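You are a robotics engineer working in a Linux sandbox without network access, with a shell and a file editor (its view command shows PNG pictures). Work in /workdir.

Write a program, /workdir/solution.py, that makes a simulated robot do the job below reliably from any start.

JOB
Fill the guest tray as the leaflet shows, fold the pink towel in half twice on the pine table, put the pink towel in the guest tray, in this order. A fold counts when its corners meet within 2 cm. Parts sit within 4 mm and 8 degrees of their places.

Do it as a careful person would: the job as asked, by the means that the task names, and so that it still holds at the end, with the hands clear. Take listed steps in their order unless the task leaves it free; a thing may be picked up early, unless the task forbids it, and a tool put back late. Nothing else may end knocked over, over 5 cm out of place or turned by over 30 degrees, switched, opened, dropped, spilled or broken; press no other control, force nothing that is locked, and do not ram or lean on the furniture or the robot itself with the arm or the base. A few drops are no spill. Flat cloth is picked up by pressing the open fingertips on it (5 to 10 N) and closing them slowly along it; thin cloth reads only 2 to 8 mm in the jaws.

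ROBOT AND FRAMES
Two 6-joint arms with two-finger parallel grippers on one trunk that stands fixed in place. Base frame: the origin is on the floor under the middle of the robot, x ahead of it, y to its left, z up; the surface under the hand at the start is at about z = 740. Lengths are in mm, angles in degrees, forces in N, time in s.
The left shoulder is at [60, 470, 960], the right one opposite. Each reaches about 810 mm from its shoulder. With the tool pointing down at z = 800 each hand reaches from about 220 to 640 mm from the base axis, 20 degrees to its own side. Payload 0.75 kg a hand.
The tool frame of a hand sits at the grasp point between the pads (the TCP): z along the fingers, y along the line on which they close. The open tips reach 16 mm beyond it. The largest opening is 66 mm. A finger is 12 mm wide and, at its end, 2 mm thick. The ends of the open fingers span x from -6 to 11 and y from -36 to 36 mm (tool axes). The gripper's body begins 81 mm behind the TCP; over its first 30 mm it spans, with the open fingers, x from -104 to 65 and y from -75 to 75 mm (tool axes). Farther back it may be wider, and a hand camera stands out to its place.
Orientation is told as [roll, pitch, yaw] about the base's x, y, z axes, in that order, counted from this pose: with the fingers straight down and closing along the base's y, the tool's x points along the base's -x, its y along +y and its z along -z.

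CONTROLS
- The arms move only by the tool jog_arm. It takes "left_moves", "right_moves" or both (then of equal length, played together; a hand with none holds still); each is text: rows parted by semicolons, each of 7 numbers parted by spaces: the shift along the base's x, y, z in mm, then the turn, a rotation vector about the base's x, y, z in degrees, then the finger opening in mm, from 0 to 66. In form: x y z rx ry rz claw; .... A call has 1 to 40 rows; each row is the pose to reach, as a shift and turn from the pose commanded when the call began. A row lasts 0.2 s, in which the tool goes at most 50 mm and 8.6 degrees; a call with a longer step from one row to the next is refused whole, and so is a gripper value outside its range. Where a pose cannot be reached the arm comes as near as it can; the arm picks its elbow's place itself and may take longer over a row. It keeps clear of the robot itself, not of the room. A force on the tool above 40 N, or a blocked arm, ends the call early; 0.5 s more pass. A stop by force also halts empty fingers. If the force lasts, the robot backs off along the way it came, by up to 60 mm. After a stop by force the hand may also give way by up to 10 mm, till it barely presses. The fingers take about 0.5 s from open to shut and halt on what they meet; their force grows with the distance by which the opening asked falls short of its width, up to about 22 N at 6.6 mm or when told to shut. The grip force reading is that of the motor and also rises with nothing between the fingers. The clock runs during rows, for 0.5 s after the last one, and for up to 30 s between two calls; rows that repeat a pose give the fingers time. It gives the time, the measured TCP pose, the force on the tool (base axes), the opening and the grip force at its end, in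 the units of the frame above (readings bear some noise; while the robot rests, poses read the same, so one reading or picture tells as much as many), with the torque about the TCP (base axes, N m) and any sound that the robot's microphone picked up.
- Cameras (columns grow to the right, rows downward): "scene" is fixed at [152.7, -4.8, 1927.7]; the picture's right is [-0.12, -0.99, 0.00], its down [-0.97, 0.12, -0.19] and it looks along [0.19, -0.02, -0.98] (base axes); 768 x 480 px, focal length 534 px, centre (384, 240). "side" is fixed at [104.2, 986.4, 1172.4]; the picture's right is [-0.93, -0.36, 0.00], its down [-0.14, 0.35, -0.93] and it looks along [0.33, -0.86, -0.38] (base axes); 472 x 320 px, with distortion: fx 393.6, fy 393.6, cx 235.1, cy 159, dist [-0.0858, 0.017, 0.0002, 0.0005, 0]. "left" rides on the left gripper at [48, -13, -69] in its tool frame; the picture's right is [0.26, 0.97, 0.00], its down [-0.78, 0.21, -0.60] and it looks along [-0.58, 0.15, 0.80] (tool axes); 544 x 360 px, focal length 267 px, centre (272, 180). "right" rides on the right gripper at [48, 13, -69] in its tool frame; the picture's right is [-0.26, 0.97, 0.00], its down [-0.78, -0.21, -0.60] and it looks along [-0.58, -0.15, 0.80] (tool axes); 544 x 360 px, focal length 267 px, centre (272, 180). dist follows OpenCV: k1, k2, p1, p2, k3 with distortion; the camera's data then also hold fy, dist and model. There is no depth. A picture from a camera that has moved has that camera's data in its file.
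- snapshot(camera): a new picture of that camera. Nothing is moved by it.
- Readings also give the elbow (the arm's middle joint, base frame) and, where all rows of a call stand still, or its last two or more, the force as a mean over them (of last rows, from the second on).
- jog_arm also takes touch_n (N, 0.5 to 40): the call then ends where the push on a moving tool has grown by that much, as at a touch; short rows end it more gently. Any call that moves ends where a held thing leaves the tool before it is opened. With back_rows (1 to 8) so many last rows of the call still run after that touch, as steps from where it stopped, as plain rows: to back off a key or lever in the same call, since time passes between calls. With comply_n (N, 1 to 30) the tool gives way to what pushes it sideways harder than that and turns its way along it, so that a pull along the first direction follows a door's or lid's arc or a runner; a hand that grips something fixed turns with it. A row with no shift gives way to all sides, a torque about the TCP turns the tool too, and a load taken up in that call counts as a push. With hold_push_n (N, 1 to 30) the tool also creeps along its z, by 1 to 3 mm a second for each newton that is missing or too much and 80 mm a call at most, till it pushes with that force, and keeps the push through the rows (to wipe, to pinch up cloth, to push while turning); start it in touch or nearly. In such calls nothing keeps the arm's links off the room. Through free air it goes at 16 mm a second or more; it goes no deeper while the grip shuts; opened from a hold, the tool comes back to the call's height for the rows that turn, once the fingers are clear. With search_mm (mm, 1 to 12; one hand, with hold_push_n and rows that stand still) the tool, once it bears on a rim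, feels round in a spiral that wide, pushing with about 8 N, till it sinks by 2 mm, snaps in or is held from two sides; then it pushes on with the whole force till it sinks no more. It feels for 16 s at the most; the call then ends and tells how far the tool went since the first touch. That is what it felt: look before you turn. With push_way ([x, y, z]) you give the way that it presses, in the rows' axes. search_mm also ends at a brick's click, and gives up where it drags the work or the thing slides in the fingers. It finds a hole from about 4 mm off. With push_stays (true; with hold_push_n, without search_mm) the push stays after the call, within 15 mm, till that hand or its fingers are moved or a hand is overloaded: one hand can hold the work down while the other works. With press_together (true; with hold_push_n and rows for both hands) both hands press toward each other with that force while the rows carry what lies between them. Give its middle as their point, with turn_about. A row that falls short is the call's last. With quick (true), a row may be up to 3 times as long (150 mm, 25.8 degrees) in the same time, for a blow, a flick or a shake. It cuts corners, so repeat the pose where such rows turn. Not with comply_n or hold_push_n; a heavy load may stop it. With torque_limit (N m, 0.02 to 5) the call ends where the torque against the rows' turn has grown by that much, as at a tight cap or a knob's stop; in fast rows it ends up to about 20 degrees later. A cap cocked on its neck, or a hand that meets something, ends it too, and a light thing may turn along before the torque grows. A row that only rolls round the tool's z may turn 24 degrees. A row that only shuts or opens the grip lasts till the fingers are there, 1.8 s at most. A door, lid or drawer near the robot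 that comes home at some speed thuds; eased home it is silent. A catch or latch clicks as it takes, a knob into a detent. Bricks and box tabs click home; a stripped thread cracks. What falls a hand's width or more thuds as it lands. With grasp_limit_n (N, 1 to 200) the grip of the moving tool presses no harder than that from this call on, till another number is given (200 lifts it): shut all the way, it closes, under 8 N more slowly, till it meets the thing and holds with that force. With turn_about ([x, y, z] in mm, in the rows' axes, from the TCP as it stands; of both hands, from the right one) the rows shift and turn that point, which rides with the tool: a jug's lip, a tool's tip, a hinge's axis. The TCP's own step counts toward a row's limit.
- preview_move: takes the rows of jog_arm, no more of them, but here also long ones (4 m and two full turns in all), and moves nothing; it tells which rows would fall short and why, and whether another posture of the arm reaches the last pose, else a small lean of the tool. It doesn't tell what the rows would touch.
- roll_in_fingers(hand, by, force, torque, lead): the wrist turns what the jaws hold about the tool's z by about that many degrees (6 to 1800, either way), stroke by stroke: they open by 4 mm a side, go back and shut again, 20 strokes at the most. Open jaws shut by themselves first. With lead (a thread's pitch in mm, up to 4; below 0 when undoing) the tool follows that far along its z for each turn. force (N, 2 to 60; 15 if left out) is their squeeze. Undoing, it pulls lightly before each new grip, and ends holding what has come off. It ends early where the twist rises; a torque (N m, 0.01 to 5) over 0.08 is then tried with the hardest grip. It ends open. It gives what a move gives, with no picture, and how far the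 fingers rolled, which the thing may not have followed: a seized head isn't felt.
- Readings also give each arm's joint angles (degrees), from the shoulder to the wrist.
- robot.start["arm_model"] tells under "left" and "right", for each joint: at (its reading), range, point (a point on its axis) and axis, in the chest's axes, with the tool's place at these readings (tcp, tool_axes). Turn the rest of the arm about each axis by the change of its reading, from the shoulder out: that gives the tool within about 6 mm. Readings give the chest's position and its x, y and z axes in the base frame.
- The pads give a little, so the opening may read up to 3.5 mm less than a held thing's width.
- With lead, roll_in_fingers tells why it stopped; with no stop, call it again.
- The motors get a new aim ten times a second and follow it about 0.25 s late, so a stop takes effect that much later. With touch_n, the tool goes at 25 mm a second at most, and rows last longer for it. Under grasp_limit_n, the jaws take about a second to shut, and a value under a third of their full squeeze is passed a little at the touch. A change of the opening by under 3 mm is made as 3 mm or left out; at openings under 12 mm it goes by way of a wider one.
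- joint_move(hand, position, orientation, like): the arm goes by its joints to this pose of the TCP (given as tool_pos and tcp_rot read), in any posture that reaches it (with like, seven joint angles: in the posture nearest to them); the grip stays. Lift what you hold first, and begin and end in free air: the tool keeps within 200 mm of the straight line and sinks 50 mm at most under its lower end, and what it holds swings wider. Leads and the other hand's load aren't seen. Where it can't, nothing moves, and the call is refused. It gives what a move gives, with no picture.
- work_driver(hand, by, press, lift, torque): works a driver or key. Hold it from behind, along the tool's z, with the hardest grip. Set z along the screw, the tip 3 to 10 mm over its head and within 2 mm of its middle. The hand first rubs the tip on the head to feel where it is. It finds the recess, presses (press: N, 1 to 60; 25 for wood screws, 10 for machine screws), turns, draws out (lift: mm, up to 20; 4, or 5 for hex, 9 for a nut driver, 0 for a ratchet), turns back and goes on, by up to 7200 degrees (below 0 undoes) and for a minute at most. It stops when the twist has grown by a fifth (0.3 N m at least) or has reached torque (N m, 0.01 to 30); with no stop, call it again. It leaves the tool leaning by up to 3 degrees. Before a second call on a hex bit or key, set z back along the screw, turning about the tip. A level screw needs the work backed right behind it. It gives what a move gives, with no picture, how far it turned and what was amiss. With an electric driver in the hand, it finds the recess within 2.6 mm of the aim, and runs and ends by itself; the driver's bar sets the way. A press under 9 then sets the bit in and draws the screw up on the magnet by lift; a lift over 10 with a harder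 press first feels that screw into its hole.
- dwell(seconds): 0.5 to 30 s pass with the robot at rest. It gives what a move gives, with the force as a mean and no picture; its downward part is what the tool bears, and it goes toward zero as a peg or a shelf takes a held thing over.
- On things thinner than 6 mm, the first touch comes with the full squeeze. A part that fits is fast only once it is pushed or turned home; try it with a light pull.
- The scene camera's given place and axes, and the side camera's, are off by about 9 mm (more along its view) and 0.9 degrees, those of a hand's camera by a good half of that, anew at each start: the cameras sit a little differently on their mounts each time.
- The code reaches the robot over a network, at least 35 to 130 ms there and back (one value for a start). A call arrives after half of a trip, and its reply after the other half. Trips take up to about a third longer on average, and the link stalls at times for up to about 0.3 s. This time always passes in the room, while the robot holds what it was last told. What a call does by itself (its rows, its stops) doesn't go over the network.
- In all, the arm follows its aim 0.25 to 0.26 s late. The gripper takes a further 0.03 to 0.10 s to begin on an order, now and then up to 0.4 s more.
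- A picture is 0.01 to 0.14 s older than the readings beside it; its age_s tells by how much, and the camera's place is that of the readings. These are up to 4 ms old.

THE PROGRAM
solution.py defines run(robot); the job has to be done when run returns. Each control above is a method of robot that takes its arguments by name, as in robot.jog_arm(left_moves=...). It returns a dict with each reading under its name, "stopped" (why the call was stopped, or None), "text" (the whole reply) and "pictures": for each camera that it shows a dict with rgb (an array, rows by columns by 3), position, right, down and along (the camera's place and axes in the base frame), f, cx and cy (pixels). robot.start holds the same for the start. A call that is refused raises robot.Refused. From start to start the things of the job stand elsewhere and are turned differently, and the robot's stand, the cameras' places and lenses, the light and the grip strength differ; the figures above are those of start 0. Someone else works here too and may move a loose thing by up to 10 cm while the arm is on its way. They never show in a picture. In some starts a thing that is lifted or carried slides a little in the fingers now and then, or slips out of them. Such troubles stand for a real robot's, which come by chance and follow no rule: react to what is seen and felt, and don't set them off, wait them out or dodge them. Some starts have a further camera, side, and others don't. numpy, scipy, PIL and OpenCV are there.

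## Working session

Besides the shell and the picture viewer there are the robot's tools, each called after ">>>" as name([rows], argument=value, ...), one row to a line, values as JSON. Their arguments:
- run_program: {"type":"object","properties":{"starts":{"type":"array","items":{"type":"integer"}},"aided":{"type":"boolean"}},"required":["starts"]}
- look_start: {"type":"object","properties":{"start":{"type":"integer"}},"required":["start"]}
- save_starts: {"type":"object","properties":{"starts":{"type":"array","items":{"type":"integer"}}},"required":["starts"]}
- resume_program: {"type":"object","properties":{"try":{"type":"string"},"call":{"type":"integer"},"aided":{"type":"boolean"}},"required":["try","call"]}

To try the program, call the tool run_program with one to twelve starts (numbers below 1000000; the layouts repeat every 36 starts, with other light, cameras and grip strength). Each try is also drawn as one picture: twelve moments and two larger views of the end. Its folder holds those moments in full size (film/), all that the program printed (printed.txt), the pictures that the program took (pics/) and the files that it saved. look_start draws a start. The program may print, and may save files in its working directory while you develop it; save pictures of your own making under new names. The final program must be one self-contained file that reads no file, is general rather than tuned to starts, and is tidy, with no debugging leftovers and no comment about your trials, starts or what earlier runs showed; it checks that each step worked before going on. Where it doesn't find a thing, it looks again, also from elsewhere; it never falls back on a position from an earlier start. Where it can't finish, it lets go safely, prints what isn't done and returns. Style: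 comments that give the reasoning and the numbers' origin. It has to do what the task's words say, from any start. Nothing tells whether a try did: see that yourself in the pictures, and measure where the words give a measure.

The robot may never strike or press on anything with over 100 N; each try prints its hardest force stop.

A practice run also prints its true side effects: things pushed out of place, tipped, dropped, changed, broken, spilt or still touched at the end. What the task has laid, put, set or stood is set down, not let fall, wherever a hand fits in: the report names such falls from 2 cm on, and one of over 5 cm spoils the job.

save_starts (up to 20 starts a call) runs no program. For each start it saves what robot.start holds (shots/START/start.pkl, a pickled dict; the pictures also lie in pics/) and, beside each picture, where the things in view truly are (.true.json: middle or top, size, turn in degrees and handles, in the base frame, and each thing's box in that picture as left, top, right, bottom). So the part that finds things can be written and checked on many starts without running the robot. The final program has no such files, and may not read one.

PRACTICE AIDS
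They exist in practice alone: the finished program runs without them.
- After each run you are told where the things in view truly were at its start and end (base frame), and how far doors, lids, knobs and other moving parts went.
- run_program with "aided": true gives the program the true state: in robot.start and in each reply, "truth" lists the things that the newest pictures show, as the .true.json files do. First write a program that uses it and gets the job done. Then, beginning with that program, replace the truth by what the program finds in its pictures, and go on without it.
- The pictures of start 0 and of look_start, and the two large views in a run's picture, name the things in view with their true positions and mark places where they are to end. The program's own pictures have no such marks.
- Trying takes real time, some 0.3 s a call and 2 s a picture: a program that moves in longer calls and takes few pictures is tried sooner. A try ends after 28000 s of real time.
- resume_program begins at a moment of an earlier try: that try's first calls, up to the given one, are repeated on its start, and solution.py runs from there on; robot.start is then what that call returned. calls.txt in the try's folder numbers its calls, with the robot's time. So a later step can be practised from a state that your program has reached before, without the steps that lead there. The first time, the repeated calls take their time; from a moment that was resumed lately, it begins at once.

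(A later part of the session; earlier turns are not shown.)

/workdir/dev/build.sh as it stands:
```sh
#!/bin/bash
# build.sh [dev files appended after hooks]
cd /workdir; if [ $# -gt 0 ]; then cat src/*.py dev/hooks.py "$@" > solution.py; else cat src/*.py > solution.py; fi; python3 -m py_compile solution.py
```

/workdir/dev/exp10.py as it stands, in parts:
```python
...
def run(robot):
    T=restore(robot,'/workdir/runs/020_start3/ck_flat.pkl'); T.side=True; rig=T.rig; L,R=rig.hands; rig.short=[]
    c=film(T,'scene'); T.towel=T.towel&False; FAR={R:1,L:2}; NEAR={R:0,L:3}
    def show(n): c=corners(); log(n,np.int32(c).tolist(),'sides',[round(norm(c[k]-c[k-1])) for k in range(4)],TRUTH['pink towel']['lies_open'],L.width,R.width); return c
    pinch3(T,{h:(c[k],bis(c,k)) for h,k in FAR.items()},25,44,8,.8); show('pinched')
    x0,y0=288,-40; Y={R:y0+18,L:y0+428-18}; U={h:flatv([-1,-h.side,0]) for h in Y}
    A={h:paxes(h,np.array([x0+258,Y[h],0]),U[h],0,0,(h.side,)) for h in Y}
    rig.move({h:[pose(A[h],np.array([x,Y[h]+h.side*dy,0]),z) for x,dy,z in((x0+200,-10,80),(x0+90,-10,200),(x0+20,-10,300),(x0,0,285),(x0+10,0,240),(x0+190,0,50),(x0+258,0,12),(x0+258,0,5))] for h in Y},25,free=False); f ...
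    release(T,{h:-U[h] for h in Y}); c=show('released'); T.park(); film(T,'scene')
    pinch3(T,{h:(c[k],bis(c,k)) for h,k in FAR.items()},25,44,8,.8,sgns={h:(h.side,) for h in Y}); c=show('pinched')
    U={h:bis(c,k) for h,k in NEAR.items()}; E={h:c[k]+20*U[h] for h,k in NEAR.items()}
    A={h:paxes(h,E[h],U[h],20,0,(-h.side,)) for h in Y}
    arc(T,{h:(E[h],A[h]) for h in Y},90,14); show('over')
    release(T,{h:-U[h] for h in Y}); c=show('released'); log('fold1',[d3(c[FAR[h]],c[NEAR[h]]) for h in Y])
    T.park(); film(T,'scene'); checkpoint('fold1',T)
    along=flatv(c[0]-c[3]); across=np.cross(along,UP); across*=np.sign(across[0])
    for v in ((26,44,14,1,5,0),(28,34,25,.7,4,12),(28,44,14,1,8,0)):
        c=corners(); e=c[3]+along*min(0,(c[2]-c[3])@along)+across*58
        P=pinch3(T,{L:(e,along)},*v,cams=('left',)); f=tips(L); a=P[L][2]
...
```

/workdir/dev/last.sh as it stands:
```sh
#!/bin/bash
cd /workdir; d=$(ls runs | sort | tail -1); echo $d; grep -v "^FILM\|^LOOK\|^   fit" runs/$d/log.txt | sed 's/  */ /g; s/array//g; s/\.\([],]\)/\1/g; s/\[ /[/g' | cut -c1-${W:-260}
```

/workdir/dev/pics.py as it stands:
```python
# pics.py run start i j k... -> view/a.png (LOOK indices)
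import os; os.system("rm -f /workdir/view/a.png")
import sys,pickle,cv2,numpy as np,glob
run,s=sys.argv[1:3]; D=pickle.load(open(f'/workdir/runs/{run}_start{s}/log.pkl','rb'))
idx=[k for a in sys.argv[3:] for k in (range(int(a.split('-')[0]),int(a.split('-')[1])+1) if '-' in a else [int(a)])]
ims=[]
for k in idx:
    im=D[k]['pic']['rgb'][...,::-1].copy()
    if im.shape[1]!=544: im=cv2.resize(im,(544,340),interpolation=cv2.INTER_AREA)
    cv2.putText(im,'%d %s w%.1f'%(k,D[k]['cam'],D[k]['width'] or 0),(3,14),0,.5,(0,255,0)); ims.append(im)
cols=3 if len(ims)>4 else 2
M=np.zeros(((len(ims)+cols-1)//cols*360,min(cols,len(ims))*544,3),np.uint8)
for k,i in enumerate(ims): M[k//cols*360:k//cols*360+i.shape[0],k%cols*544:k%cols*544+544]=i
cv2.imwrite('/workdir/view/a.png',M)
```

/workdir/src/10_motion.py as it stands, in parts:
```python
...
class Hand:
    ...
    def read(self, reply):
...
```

```bash
cd /workdir; dev/last.sh | grep -v wiped; grep FILM runs/025_start3/log.txt | cut -c6-13 | tr '\n' ' '
```

```text
025_start3
VAR (35, 52, 6, 0.8, 6, 0) start [[0, 0, 0], [0, 0, 0]]
 closed 3.0s [(2.8, ([5. , 2.4, 5.7]), ([9. , 3.2, 2.8])), (5.5, ([8. , 1.5, 1.1]), ([5.6, 1.3, 9.3]))]
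 closed [(2.8, ([2, -2, -4])), (2.5, ([3, 1, 22]))]
 lifted [(2.8, ([3, -2, -4])), (2.5, ([3, 0, 22]))] span 404
 pull 2.4 2.8 span 411 [8.1 -5.6 -1.6] [10.2 10.3 -2. ]
 pull 2.5 2.8 span 413 [7. -6. -0.9] [9.6 11.4 -0.8]
 pull 2.5 2.8 span 414 [7.4 -6.9 -1.1] [8.6 10.6 -1.5]
 released [([-19, -14, 0]), ([-27, 10, 6])] len 425
VAR (45, 60, 5, 0.8, 6, 0) start [[17, 30, 0], [12, 22, 3]]
 closed 3.0s [(4.4, ([7.5, 3.6, 5.8]), ([10. , 6.5, 4.3])), (4.3, ([8.2, 1. , 1.3]), ([5.6, 0.2, 7.9]))]
 closed [(3.8, ([2, -2, -6])), (4.1, ([4, 2, 7]))]
 lifted [(3.8, ([3, -1, -6])), (4.1, ([4, 1, 7]))] span 383
 pull 4.1 3.8 span 392 [6.7 -4.5 -1.9] [9.5 10. -1.3]
 pull 4.2 3.7 span 397 [6.7 -4.4 -2. ] [9.2 11.4 -2.1]
 pull 4.2 3.8 span 400 [6.6 -6.4 -1.6] [9.4 11.5 -2.2]
 released [([-32, -15, 0]), ([-39, 19, 11])] len 419
VAR (46, 40, 0, 0.5, 7, 0) start [[20, 15, 0], [28, 11, 0]]
 closed 5.4s [(3.8, ([0.6, 3.7, 6. ]), ([4.6, 5.4, 10.7])), (0.0, ([4.7, -4.9, 2.3]), ([-5.1, 0. , 9.5]))]
 closed [(3.8, ([-14, 6, -9])), (0.0, ([-21, 5, -3]))]
 lifted [(3.8, ([-7, 10, -20])), (0.0, ([-52, 96, -92]))] span 396
 pull 0.0 3.8 span 409 [7.6 -3.3 -1.5] [9.7 8.8 -2.5]
 pull 0.0 3.8 span 423 [7.7 -2.8 -2.7] [9.7 8.3 -1.3]
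 pull 0.0 3.8 span 437 [8.3 -2.6 -1.1] [10.3 7.7 -1.1]
 released [([-42, 9, 0]), ([-27, 92, 1])] len 396
VAR x20 start [[18, -20, 0], [76, -29, 0]]
 closed 3.0s [(0.0, ([2.1, -0.1, 4.6]), ([-11.9, -7.1, 8.1])), (6.5, ([1.2, -0.7, 1.4]), ([6.8, -1.1, 9.4]))]
 closed [(0.0, ([-22, -23, -3])), (6.1, ([-21, 6, 13]))]
 lifted [(0.0, ([-61, -81, -92])), (6.0, ([-20, 4, 13]))] span 404
 pull 6.0 0.0 span 418 [8.9 -3.8 -1. ] [10.5 7.1 -3.2]
 pull 6.0 0.0 span 432 [9.1 -3.6 -1.5] [10.4 7.3 -2.1]
 pull 6.0 0.0 span 445 [9.6 -4.1 -1.2] [10. 6.9 -2.3]
 released [([-22, -61, 0]), ([-14, -19, 9])] len 429
VAR (30, 24, 25, 0.6, 4, 18) start [[56, 32, 0], [-6, 18, 9]]
no reach
VAR (35, 52, 6, 0.8, 10, 0) start [[56, 32, 0], [-6, 18, 9]]
no reach
VAR x28 start [[56, 32, 0], [-6, 18, 9]]
 closed 3.0s [(0.0, ([2.7, -0.5, 6.3]), ([10.6, 5.7, 0.2])), (4.2, ([4.7, -2.8, 4.9]), ([-0.8, -0.2, 8.7]))]
 closed [(0.0, ([-27, -44, -11])), (4.1, ([-23, -8, 20]))]
 lifted [(0.0, ([-19, -121, -100])), (4.0, ([-23, -8, 20]))] span 401
 pull 4.0 0.0 span 412 [7.4 -2.2 -1.3] [10.9 8.3 -2.2]
 pull 4.0 0.0 span 425 [7.7 -2.5 -1.8] [10.3 7.5 -2.2]
 pull 4.0 0.0 span 437 [7.5 -2.6 -0.9] [9.6 7.3 -1.8]
 released [([32, -151, 0]), ([-31, -12, 4])] len 339
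FAILED the right hand cannot reach [624. 26. 793]
0 t512 ( 2 t523 ( 4 t554 ( 6 t588 ( 8 t621 ( 10 t652  
```

```bash
cd /workdir; python3 dev/pics.py 025 3 1 3 7 2 4 6
```

```text
(no output)
```

View /workdir/view/a.png

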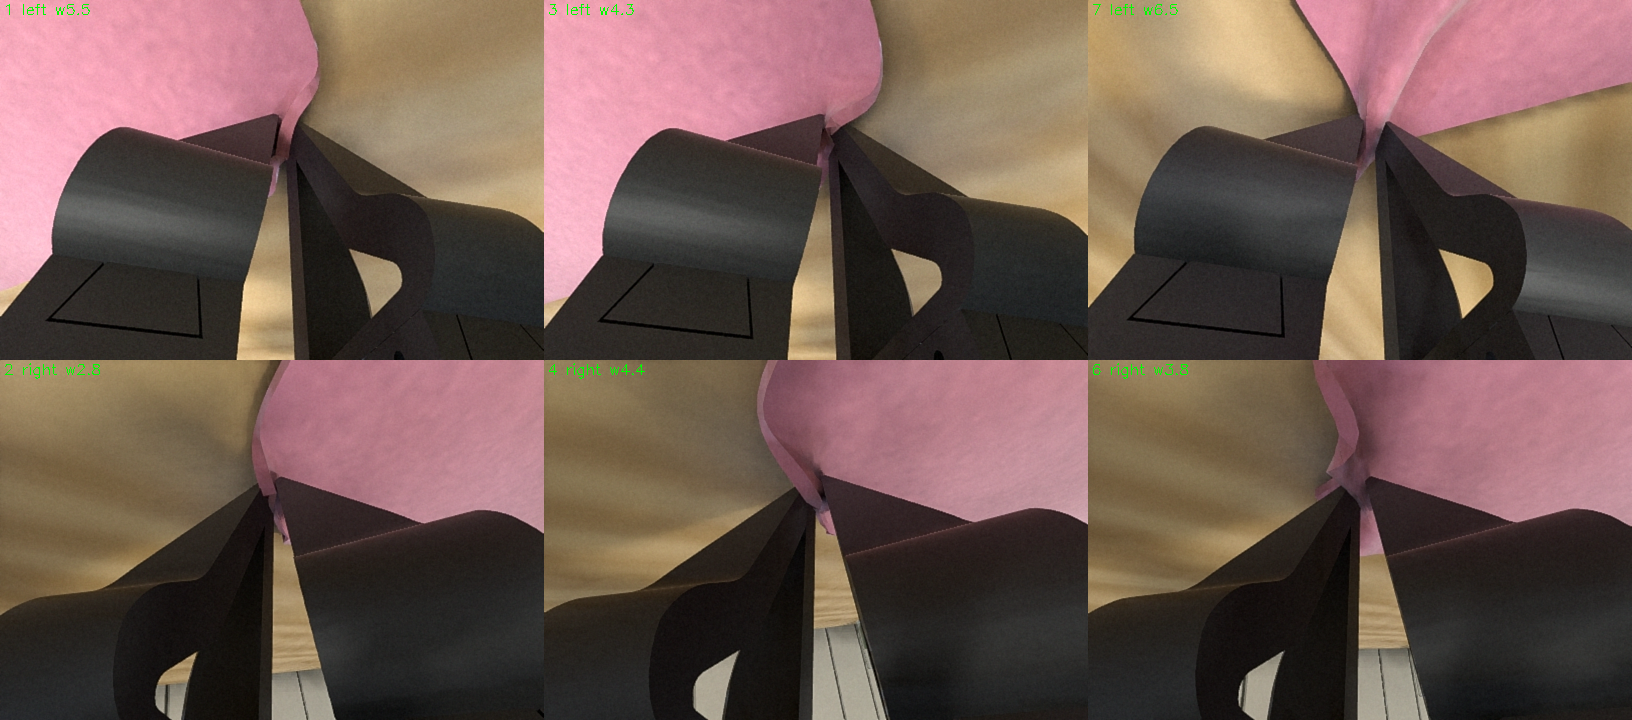

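```bash
cd /workdir; python3 - <<'E'
s=open('dev/exp10.py').read()
s=s.replace('25,44,8,.8','34,50,6,.8,6').replace('Y={R:y0+18,L:y0+428-18}','Y={R:y0+22,L:y0+428-22}').replace('x0+258','x0+248').replace('c[k]+20*U[h]','c[k]+30*U[h]')
open('dev/exp10.py','w').write(s)
E
dev/build.sh dev/tw.py dev/exp10.py
```

```text
(no output)
```

>>> resume_program(try="020_start3", call=381, aided=true)

```text
start 3: the program ran to its end; ended at 661 s after 88 calls; force stops 0; side effects: none; picture: runs/026_start3/film.png
truly, at the start (base frame, mm): soap dish middle [626.0, 257.0, 750.0], turned 169.0 degrees; guest soap middle [342.0, 129.0, 752.0], turned 140.0 degrees; tumbler middle [400.0, 285.0, 784.0], turned -171.0 degrees; guest lotion middle [578.0, 171.0, 780.0], turned 19.0 degrees; guest shampoo middle [442.0, 390.0, 780.0], turned 36.0 degrees; pink towel middle [508.0, -75.0, 761.0], its own corners [[404.0, -126.0, 743.0], [497.0, -150.0, 748.0], [650.0, -168.0, 743.0], [432.0, -102.0, 803.0]], 28% lying open; pine table top [615.0, -150.0, 740.0], turned -90.0 degrees; guest tray top [445.0, -388.0, 745.0], turned -90.0 degrees
truly, at the end (base frame, mm): soap dish middle [369.0, -532.0, 755.0], turned 90.0 degrees; guest soap middle [369.0, -534.0, 761.0], turned 91.0 degrees; tumbler middle [536.0, -530.0, 789.0], turned 93.0 degrees; guest lotion middle [458.0, -510.0, 784.0], turned 30.0 degrees; guest shampoo middle [457.0, -552.0, 784.0], turned -59.0 degrees; pink towel middle [499.0, -392.0, 768.0], its own corners [[534.0, -317.0, 748.0], [382.0, -354.0, 752.0], [394.0, -436.0, 785.0], [437.0, -417.0, 762.0]], 23% lying open; pine table top [615.0, -150.0, 740.0], turned -90.0 degrees; guest tray top [445.0, -388.0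, 745.0], turned -90.0 degrees; guest tray middle [445.0, -435.0, 752.0], turned -90.0 degrees
```

```bash
cd /workdir; dev/last.sh; grep FILM runs/026_start3/log.txt | cut -c6-13 | tr '\n' ' '
```

```text
026_start3
 closed 2.9s [(2.8, ([6.1, 2.1, 5.3]), ([9.2, 3.9, 4.3])), (2.6, ([8.3, 1.3, 1.2]), ([5.2, 0.2, 9.6]))]
pinched [[322, -122, 743], [577, -81, 758], [526, 314, 768], [285, 305, 750]] sides [429, 259, 398, 242] 0.98 2.6 2.8
laid [[273, -41, 743], [536, -16, 745], [534, 363, 762], [288, 395, 749]] sides [436, 264, 379, 248] 0.98 2.6 2.8
released [[283, -44, 743], [559, -35, 743], [560, 384, 748], [286, 392, 749]] sides [436, 276, 419, 274] 0.99 25.6 26.2
 closed 3.0s [(4.1, ([3.6, -1. , 6.3]), ([10.2, 7.5, 0.3])), (2.6, ([8.4, 1.3, 0.9]), ([6.2, 1.2, 9.3]))]
pinched [[291, -42, 743], [534, -24, 749], [545, 363, 774], [302, 391, 749]] sides [433, 244, 388, 246] 0.96 2.6 4.1
 end [(3.8, ([9.7, -0. , 19.5])), (2.5, ([14.1, 0. , 27.9]))]
over [[291, -42, 743], [317, -23, 771], [326, 370, 803], [301, 391, 749]] sides [433, 43, 394, 63] 0.52 2.5 3.8
released [[291, -42, 743], [297, -37, 757], [299, 390, 749], [300, 391, 743]] sides [433, 16, 427, 6] 0.52 25.9 26.3
fold1 [[6, 5, 14], [-1, -1, 6]]
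CHECKPOINT fold1 call 407 t 568.0
 closed 3.5s [(7.0, ([6.6, 2. , 5.7]), ([-0.5, 4.7, 13.5]))]
lifted (26, 44, 14, 1, 5, 0) [[291, -42, 743], [297, -37, 757], [291, 321, 855], [292, 322, 848]] sides [379, 16, 371, 7] 0.45 4.6 26.3
back [[291, -42, 743], [297, -37, 757], [295, 388, 749], [295, 390, 743]] sides [432, 16, 425, 6] 0.52 25.6 26.3
[0, -2, 6]
 closed 3.5s [(4.7, ([3.4, 0.6, 2.9]), ([-2. , 4.6, 14.2]))]
lifted (28, 34, 25, 0.7, 4, 12) [[291, -42, 743], [297, -37, 757], [294, 332, 862], [291, 336, 857]] sides [395, 16, 384, 7] 0.46 4.6 26.3
back [[291, -42, 743], [297, -37, 757], [291, 387, 749], [288, 390, 743]] sides [432, 16, 424, 7] 0.52 26.4 26.3
[3, -3, 6]
 closed 2.9s [(6.8, ([5.8, 1.2, 3.7]), ([-0.9, 4.7, 12.3]))]
lifted (28, 44, 14, 1, 8, 0) [[291, -41, 743], [298, -37, 757], [283, 315, 861], [300, 342, 838]] sides [395, 16, 367, 39] 0.44 6.1 26.3
over [[291, -42, 743], [299, -37, 759], [406, -27, 776], [364, 0, 750]] sides [85, 19, 109, 56] 0.24 6.0 26.3
released [[293, -59, 743], [298, -56, 755], [396, -57, 790], [366, -15, 752]] sides [86, 13, 104, 64] 0.24 26.2 26.3
fold2 [[5, 3, 12], [103, 2, 47], [73, 44, 9]]
CHECKPOINT fold2 call 447 t 629.6
 closed 3.5s [(6.8, ([5.3, 2.2, 12. ]), ([-5.4, -6.7, 10.7]))]
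pinched [[297, -61, 743], [300, -56, 755], [392, -42, 787], [362, -12, 750]] sides [82, 13, 98, 56] 0.23 26.2 6.8
4 [[3, 5, 12], [95, 19, 44], [65, 49, 7]]
hang [[245, -46, 851], [329, -15, 996], [396, 13, 1032], [362, 29, 977]] sides [188, 170, 81, 67] 0.11 26.2 6.8
4 [[84, 31, 145], [151, 59, 181], [117, 75, 126]]
laid [[535, -318, 748], [393, -371, 798], [412, -444, 828], [445, -414, 794]] sides [139, 160, 81, 56] 0.21 26.2 6.7
[449.2 -387.3 744.8] 4 [[-142, -53, 50], [-123, -126, 80], [-90, -96, 46]]
released [[534, -317, 748], [382, -354, 752], [394, -436, 785], [437, -417, 762]] sides [140, 156, 89, 52] 0.23 26.2 20.8
4 [[-152, -37, 4], [-140, -119, 37], [-97, -100, 14]]
0 t512 ( 2 t533 ( 3 t540 ( 4 t568 ( 5 t576 ( 7 t579 ( 8 t592 ( 10 t594  11 t606  13 t609  15 t619  17 t622  18 t630  20 t640  22 t644  24 t649  26 t652  28 t656  29 t661  
```

```bash
cd /workdir; ls; wc -l src/*.py dev/*.py; cat dev/build.sh; cat src/10_motion.py
```

```text
__pycache__
dev
pics
runs
shots
solution.py
src
start0
view
   348 src/10_motion.py
    74 src/20_shapes.py
   487 src/30_vision.py
   152 src/40_table.py
   396 src/50_parts.py
    58 dev/base.py
    16 dev/cal_dish.py
    16 dev/cal_dish2.py
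    20 dev/cal_tray.py
    22 dev/cal_tray2.py
    22 dev/col.py
    19 dev/col2.py
     4 dev/ed.py
    15 dev/endcheck.py
    36 dev/exp1.py
    37 dev/exp10.py
    25 dev/exp11.py
    22 dev/exp2.py
     8 dev/exp3.py
     6 dev/exp4.py
    22 dev/exp5.py
    69 dev/exp6.py
    25 dev/exp7.py
    21 dev/exp8.py
    36 dev/exp9.py
    11 dev/fits.py
    70 dev/hooks.py
    18 dev/jt.py
    28 dev/jt2.py
     9 dev/jt3.py
    18 dev/leaf.py
     9 dev/mont.py
     9 dev/mv.py
    19 dev/off.py
    14 dev/pics.py
    36 dev/replay.py
    13 dev/rp.py
     8 dev/sl.py
    23 dev/t1.py
    24 dev/t10.py
    10 dev/t11.py
    19 dev/t12.py
    15 dev/t13.py
    16 dev/t14.py
    11 dev/t15.py
    20 dev/t16.py
     9 dev/t17.py
     8 dev/t18.py
    23 dev/t19.py
    34 dev/t2.py
    14 dev/t20.py
    20 dev/t21.py
    10 dev/t22.py
     7 dev/t23.py
    12 dev/t3.py
     8 dev/t4.py
    11 dev/t5.py
    11 dev/t6.py
    31 dev/t7.py
    10 dev/t8.py
    12 dev/t9.py
    11 dev/tile.py
     8 dev/tr.py
    70 dev/tw.py
    76 dev/vis.py
  2741 total
#!/bin/bash
# build.sh [dev files appended after hooks]
cd /workdir; if [ $# -gt 0 ]; then cat src/*.py dev/hooks.py "$@" > solution.py; else cat src/*.py > solution.py; fi; python3 -m py_compile solution.py
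import copy
import itertools

import cv2
import numpy as np
from scipy import ndimage, optimize
from scipy.spatial import ConvexHull
from scipy.spatial.transform import Rotation

TABLE_Z = 740.0
UP = np.array([0.0, 0.0, 1.0])


class Failed(Exception):
    """A step that did not work out; the message says which."""


# --------------------------------------------------------------------------
# Geometry and kinematics
# --------------------------------------------------------------------------

DOWN = np.diag([-1.0, 1.0, -1.0])    # tool axes at roll = pitch = yaw = 0
# Link sizes, read off robot.start["arm_model"].
UPPER_ARM = np.array([60.0, 0.0, 300.0])
FOREARM = 300.0
WRIST_TO_TCP = 199.7
TIP = 16.0                           # the fingertips reach this far past the TCP
OPEN = 66.0


def unit(v):
    v = np.asarray(v, float)
    return v / (np.linalg.norm(v, axis=-1, keepdims=True) + 1e-12)


def norm(v):
    return float(np.linalg.norm(v))


def wrap(angle, period=360.0):
    return (angle + period / 2) % period - period / 2


def heading(v):
    return float(np.degrees(np.arctan2(v[1], v[0])))


def toward(angle):
    a = np.radians(angle)
    return np.array([np.cos(a), np.sin(a), 0.0])


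def at_height(p, z):
    return np.array([p[0], p[1], z], float)


def rot_z(angle):
    c, s = np.cos(np.radians(angle)), np.sin(np.radians(angle))
    return np.array([[c, -s, 0], [s, c, 0], [0, 0, 1]])


def rot_y(angle):
    c, s = np.cos(np.radians(angle)), np.sin(np.radians(angle))
    return np.array([[c, 0, s], [0, 1, 0], [-s, 0, c]])


def rot_vec(v):
    return cv2.Rodrigues(np.radians(np.asarray(v, float)))[0]


def turn_between(a, b):
    """Rotation vector in degrees, base axes, that takes axes a to axes b."""
    return Rotation.from_matrix(b @ a.T).as_rotvec(degrees=True)


def tool_axes(yaw, tilt=0.0, spin=0.0):
    """Fingers lean by tilt toward the heading yaw. Without spin they close
    level, across that heading, and the hand's camera looks along it."""
    return rot_z(yaw) @ rot_y(-tilt) @ rot_z(spin) @ DOWN


class Hand:
    """One arm: its kinematics, what has been learnt about its errors, and
    its latest readings."""

    def __init__(self, name, start):
        self.name = name
        self.side = 1 if name == "left" else -1
        self.shoulder = (np.array(start["arm_model"][name]["point"][1])
                         + start["chest position"])
        self.zero = np.zeros(6)          # true joint angles minus read ones
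        self.shift = np.zeros(3)         # the shoulder's true place minus the told one
        self.lag_bias = np.zeros((2, 6))
        self.forward = np.ones(6, int)   # the way that each joint last went
        self.extra = np.zeros(6)         # the lag that lag_band did not foresee, last time in free air
        self.opening = OPEN              # as commanded
        self.read(start)
        self.command = self.q            # the joint angles of the commanded pose
        self.in_step = False             # whether that is known exactly

    def read(self, reply):
        axes = Rotation.from_euler("xyz", reply[self.name + "_tcp_rot"], degrees=True).as_matrix() @ DOWN
        rough = np.delete(reply[self.name + "_joint angles"], 2)
        # The tool's pose is told more finely than the joints, except with the arm straight.
        fine = self.joints(reply[self.name + "_tool_pos"] + self.shift, axes, rough)
        self.q = fine if fine is not None and np.abs(fine - rough).max() < 1 else rough
        self.width = reply[self.name + "_width"]
        self.force = np.array(reply[self.name + "_contact_force"])

    def chain(self, q):
        """Elbow, wrist, TCP and tool axes at the joint angles q."""
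        axes = rot_z(-self.side * q[0]) @ rot_y(q[1])
        elbow = self.shoulder + axes @ UPPER_ARM
        axes = axes @ rot_y(q[2])
        wrist = elbow + FOREARM * axes[:, 2]
        axes = axes @ rot_z(-self.side * q[3]) @ rot_y(q[4]) @ rot_z(-self.side * q[5])
        return elbow, wrist, wrist + WRIST_TO_TCP * axes[:, 2], axes

    def tool(self, q):
        return self.chain(q)[2:]

    def joints(self, p, axes, like=None):
        """Joint angles for a tool pose, elbow up, or None beyond the reach."""
        w = np.asarray(p) - WRIST_TO_TCP * axes[:, 2] - self.shoulder
        d, upper = norm(w), norm(UPPER_ARM)
        if not 60 < d < upper + FOREARM:
            return None
        aim = np.degrees(np.arctan2(norm(w[:2]), w[2]))
        lift = aim - np.degrees(np.arccos((upper ** 2 + d * d - FOREARM ** 2) / (2 * upper * d))
                                + np.arctan2(UPPER_ARM[0], UPPER_ARM[2]))
        fore = aim + np.degrees(np.arccos((FOREARM ** 2 + d * d - upper ** 2) / (2 * FOREARM * d)))
        m = (rot_z(heading(w)) @ rot_y(fore)).T @ axes
        roll, pitch = heading(m[:, 2]), np.degrees(np.arccos(np.clip(m[2, 2], -1, 1)))
        spin = heading(((rot_z(roll) @ rot_y(pitch)).T @ m)[:, 0])
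        s = -self.side
        q = np.array([s * heading(w), lift, fore - lift, s * roll, pitch, s * spin])
        if like is not None and abs(wrap(q[3] - like[3])) > 90:
            q[3:] = wrap(q[3] + 180), -q[4], wrap(q[5] + 180)    # the mirrored wrist
        return q

    def can_reach(self, p, axes):
        """Within the joint ranges of arm_model by a margin, and off the
        straight elbow and straight wrist, where small moves need large turns."""
        q = self.joints(p, axes)
        if q is None:
            return False
        q = q - self.zero
        return bool(-45 < q[1] < 66 and 42 < q[2] < 160 and abs(q[3]) < 100
                    and 10 < q[4] < 120 and abs(q[5]) < 168)

    def can_pass(self, p, axes):
        """Whether rows may lead through this pose. Near a straight wrist the arm would flip over."""
        q = self.joints(p, axes)
        return q is None or bool(q[2] < 165 and abs(q[3]) < 110 and q[4] > 9)

    def leaned(self, p, axes):
        """These tool axes, leant away from the shoulder no more than it takes
        to bring p within reach. The wrist then comes up to 200 mm nearer."""
        outward = unit(np.asarray(p) - self.shoulder)
        pivot = unit(np.cross(axes[:, 2], outward))
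        for angle in np.arange(0, np.degrees(np.arccos(np.clip(axes[:, 2] @ outward, -1, 1))) + 1):
            leant = rot_vec(angle * pivot) @ axes
            q = self.joints(p, leant)
            if q is not None and q[1] - self.zero[1] < 67.5 and q[2] > 39:
                return leant
        raise Failed("the %s hand cannot reach %s" % (self.name, np.round(p)))

    def pose(self):
        """Where the TCP truly is, and the tool's axes."""
        return self.tool(self.q + self.zero)

    @property
    def place(self):
        return self.pose()[0]

    @property
    def axes(self):
        return self.pose()[1]

    def bearing(self, p):
        return heading(np.asarray(p)[:2] - self.shoulder[:2])

    def between(self, a, b, t):
        """A fraction t of the way from pose a to pose b. The tool turns the
        way round that keeps the wrist off its stop, which lies straight back."""
        first, last = (wrap(heading(axes[:, 1]) - 90 - self.bearing(p)) + self.bearing(p) for p, axes in (a[:2], b[:2]))
        rest = turn_between(rot_z(last - first) @ a[1], b[1])
        return a[0] + t * (b[0] - a[0]), rot_vec(t * rest) @ rot_z(t * (last - first)) @ a[1]

    def lag_band(self, q):
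        """Command minus angle at which each joint slides backward (row 0) and
        forward (row 1). Measured by stepping the joints to and fro; the
        shoulder's share grows with the lever of the arm's weight."""
        elbow, wrist = self.chain(q)[:2]
        lever = norm((elbow - self.shoulder)[:2]) + norm((wrist - self.shoulder)[:2])
        return self.lag_bias + [[-0.17, -0.5 - 0.0033 * lever, -0.6, -0.17, -0.33, -0.12],
                                [0.17, 0.3 - 0.00103 * lever, 0.18, 0.17, 0.02, 0.2]]


def blend(a, b, t):
    """The pose a fraction t of the straight way from pose a to pose b."""
    return a[0] + t * (np.asarray(b[0]) - a[0]), rot_vec(t * turn_between(a[1], b[1])) @ a[1]


def rows_needed(a, b, step, turn=7.0):
    return max(1, int(np.ceil(max(norm(np.asarray(b[0]) - a[0]) / step, norm(turn_between(a[1], b[1])) / turn))))


class Rig:
    """Moves the hands through true poses and takes pictures."""

    def __init__(self, robot):
        self.robot = robot
        self.left, self.right = Hand("left", robot.start), Hand("right", robot.start)
        self.hands = (self.left, self.right)
        self.stopped, self.short = None, []

    def note(self, reply):
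        for hand in self.hands:
            hand.read(reply)
        self.stopped = reply["stopped"]
        self.short = [hand for hand in self.hands if hand.name + " hand out of reach" in reply["text"]]
        self.time = reply["time"]

    def jump(self, hand, p, axes):
        """Go by the joints to a pose in free air. Unlike the rows, this order
        is absolute, so afterwards the commanded pose is known exactly."""
        command = hand.joints(p, hand.leaned(p, axes)) - hand.zero
        p, axes = hand.tool(command)
        angles = Rotation.from_matrix(axes @ DOWN).as_euler("xyz", degrees=True)
        self.note(self.robot.joint_move(hand=hand.name, position=(p - hand.shift).tolist(),
                                        orientation=angles.tolist(), like=np.insert(command, 2, 0).tolist()))
        hand.command, hand.in_step, hand.extra = command, not self.stopped, np.zeros(6)

    def play(self, paths, free=True, **options):
        """Run each hand through its list of poses, one pose a row; a third
        entry in a pose sets the opening. Every joint is commanded ahead of
        its aim by the lag at which it begins to slide, since the dead band
        would otherwise cost up to 25 mm at the tool. `free` says that nothing
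        is touched, so that the lag at the end can be learnt from."""
        commands, ends, each = {}, {}, np.arange(6)
        for hand, path in paths.items():
            q, last = hand.q, hand.place
            commands[hand] = [(*hand.tool(hand.command), hand.opening)]
            for pose in path:
                aim = hand.joints(pose[0], hand.leaned(pose[0], pose[1]), q + hand.zero) - hand.zero
                # Turning back costs more in accuracy than a quarter of a degree is worth.
                goes = np.abs(aim - q) > np.where((aim > q) == hand.forward, 0.1, 0.25)
                hand.forward, q = np.where(goes, aim > q, hand.forward), np.where(goes, aim, q)
                hand.extra, last = hand.extra * np.exp(-norm(pose[0] - last) / 200), pose[0]
                command = aim + hand.lag_band(aim)[hand.forward, each] + hand.extra
                commands[hand].append((*hand.tool(command), pose[2] if len(pose) > 2 else commands[hand][-1][2]))
            ends[hand] = (command, np.abs(aim - hand.q) > 1)
        self.send(commands, options)
        for hand, (command, moved) in ends.items():
            hand.command = command
            if self.stopped:
                # The command was cut short and has been set to where the tool is.
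                hand.command, hand.in_step = hand.q, False
            elif hand in self.short or options.get("hold_push_n"):
                # The robot has changed the command, to keep clear of itself or to keep up the push.
                hand.command, hand.in_step = hand.q + hand.lag_band(hand.q)[hand.forward, each], False
            elif free:
                unforeseen = command - hand.q - hand.lag_band(hand.q)[hand.forward, each]
                if hand.in_step:
                    learnt = 0.2 * moved * np.clip(unforeseen, -0.6, 0.6)
                    hand.lag_bias[hand.forward, each] += learnt
                else:    # most likely the command was not what it was taken for
                    learnt = 0.7 * moved * unforeseen
                    hand.command = command - learnt
                hand.extra = np.clip(unforeseen - learnt, -1.5, 1.5)

    def send(self, commands, options):
        """Send lists of commanded poses, each beginning with the present one."""
        fine = {hand: poses[:1] for hand, poses in commands.items()}
        stretch = 3 if options.get("quick") else 1
        for k in range(1, len(next(iter(commands.values())))):
            # A row may go 50 mm and 8.6 degrees at most.
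            n = max(rows_needed(c[k - 1], c[k], 49 * stretch, 8.4 * stretch) for c in commands.values())
            for hand, c in commands.items():
                fine[hand] += [(*blend(c[k - 1], c[k], i / n), c[k][2]) for i in range(1, n + 1)]
        for first in range(0, len(next(iter(fine.values()))) - 1, 40):
            rows = {}
            for hand, poses in fine.items():
                p0, axes0, _ = poses[first]
                part = poses[first + 1:first + 41]
                rows[hand.name + "_moves"] = "; ".join(
                    " ".join("%.3f" % v for v in (*(p - p0), *turn_between(axes0, axes), opening))
                    for p, axes, opening in part)
                hand.opening = part[-1][2]
            self.note(self.robot.jog_arm(**rows, **options))
            if self.stopped:
                return

    def move(self, goals, step=35.0, free=True, **options):
        """Move in straight lines through each hand's list of poses, the hands
        in step, by about `step` mm a row, easing into the last pose."""
        paths = {hand: [] for hand in goals}
        last = {hand: hand.pose() for hand in goals}
        legs = len(next(iter(goals.values())))
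        for k in range(legs):
            n = max(rows_needed(last[hand], poses[k], step) for hand, poses in goals.items())
            parts = np.arange(1, n + 1) / n
            if k == legs - 1 and max(norm(poses[k][0] - last[hand][0]) for hand, poses in goals.items()) > 12 * n:
                parts = np.insert(parts, n - 1, 1 - 0.3 / n)
            for hand, poses in goals.items():
                paths[hand] += [blend(last[hand], poses[k], t) + tuple(poses[k][2:]) for t in parts]
                last[hand] = poses[k]
        self.play(paths, free, **options)

    def expect(self, goals):
        """Make sure that the last move ran to its end and got there."""
        if self.stopped:
            raise Failed(self.stopped)
        for hand, pose in goals.items():
            if norm(hand.place - pose[0]) > 25:
                raise Failed("the %s hand fell short of its aim" % hand.name)

    def approach(self, hand, pose):
        """Come down onto a pose from 16 mm above and a little aside, so that
        the shoulder's joints and the elbow all arrive in a definite direction."""
        wrist = pose[0] - WRIST_TO_TCP * pose[1][:, 2] - hand.shoulder
        aside = rot_z(heading(wrist)) @ [4.5 if wrist[2] > 0 else -4.5, 4, 0]
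        self.play({hand: [(pose[0] + height * UP + share * aside, pose[1])
                          for height, share in ((14, 1), (16, 1), (9, 0.5), (3, 0), (0, 0))]})

    def settle(self, hand, pose, within=1.0, tries=3):
        """Approach a pose again until the hand is no further off than `within`,
        or twice that in height; returns how far off it is. A joint that turns back
        for a small step misses by up to 5 mm, but the same approach repeats to 0.7 mm."""
        for left in range(tries, -1, -1):
            off = norm((hand.place - pose[0]) * [1, 1, 0.5])
            if off <= within or not left:
                return off
            self.approach(hand, pose)

    def grip(self, openings, rows=1, relax=False, **options):
        """Change the openings evenly over some rows. The arms keep their push or,
        to relax, give it up. The gripper leaves out steps of under 3 mm."""
        commands, ends = {}, {}
        for hand, opening in openings.items():
            ends[hand] = hand.q + hand.lag_band(hand.q).mean(0) if relax else hand.command
            first = np.clip(hand.width if opening > hand.opening else hand.opening, 0, OPEN)
            commands[hand] = [(*hand.tool(hand.command), hand.opening)] + [(*hand.tool(ends[hand]), hand.opening)] * relax
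            commands[hand] += [(*hand.tool(ends[hand]), w) for w in np.linspace(first, opening, rows + 1)[1:]]
        self.send(commands, options)
        for hand, command in ends.items():
            hand.command, hand.in_step = (hand.q, False) if self.stopped else (command, hand.in_step)
```

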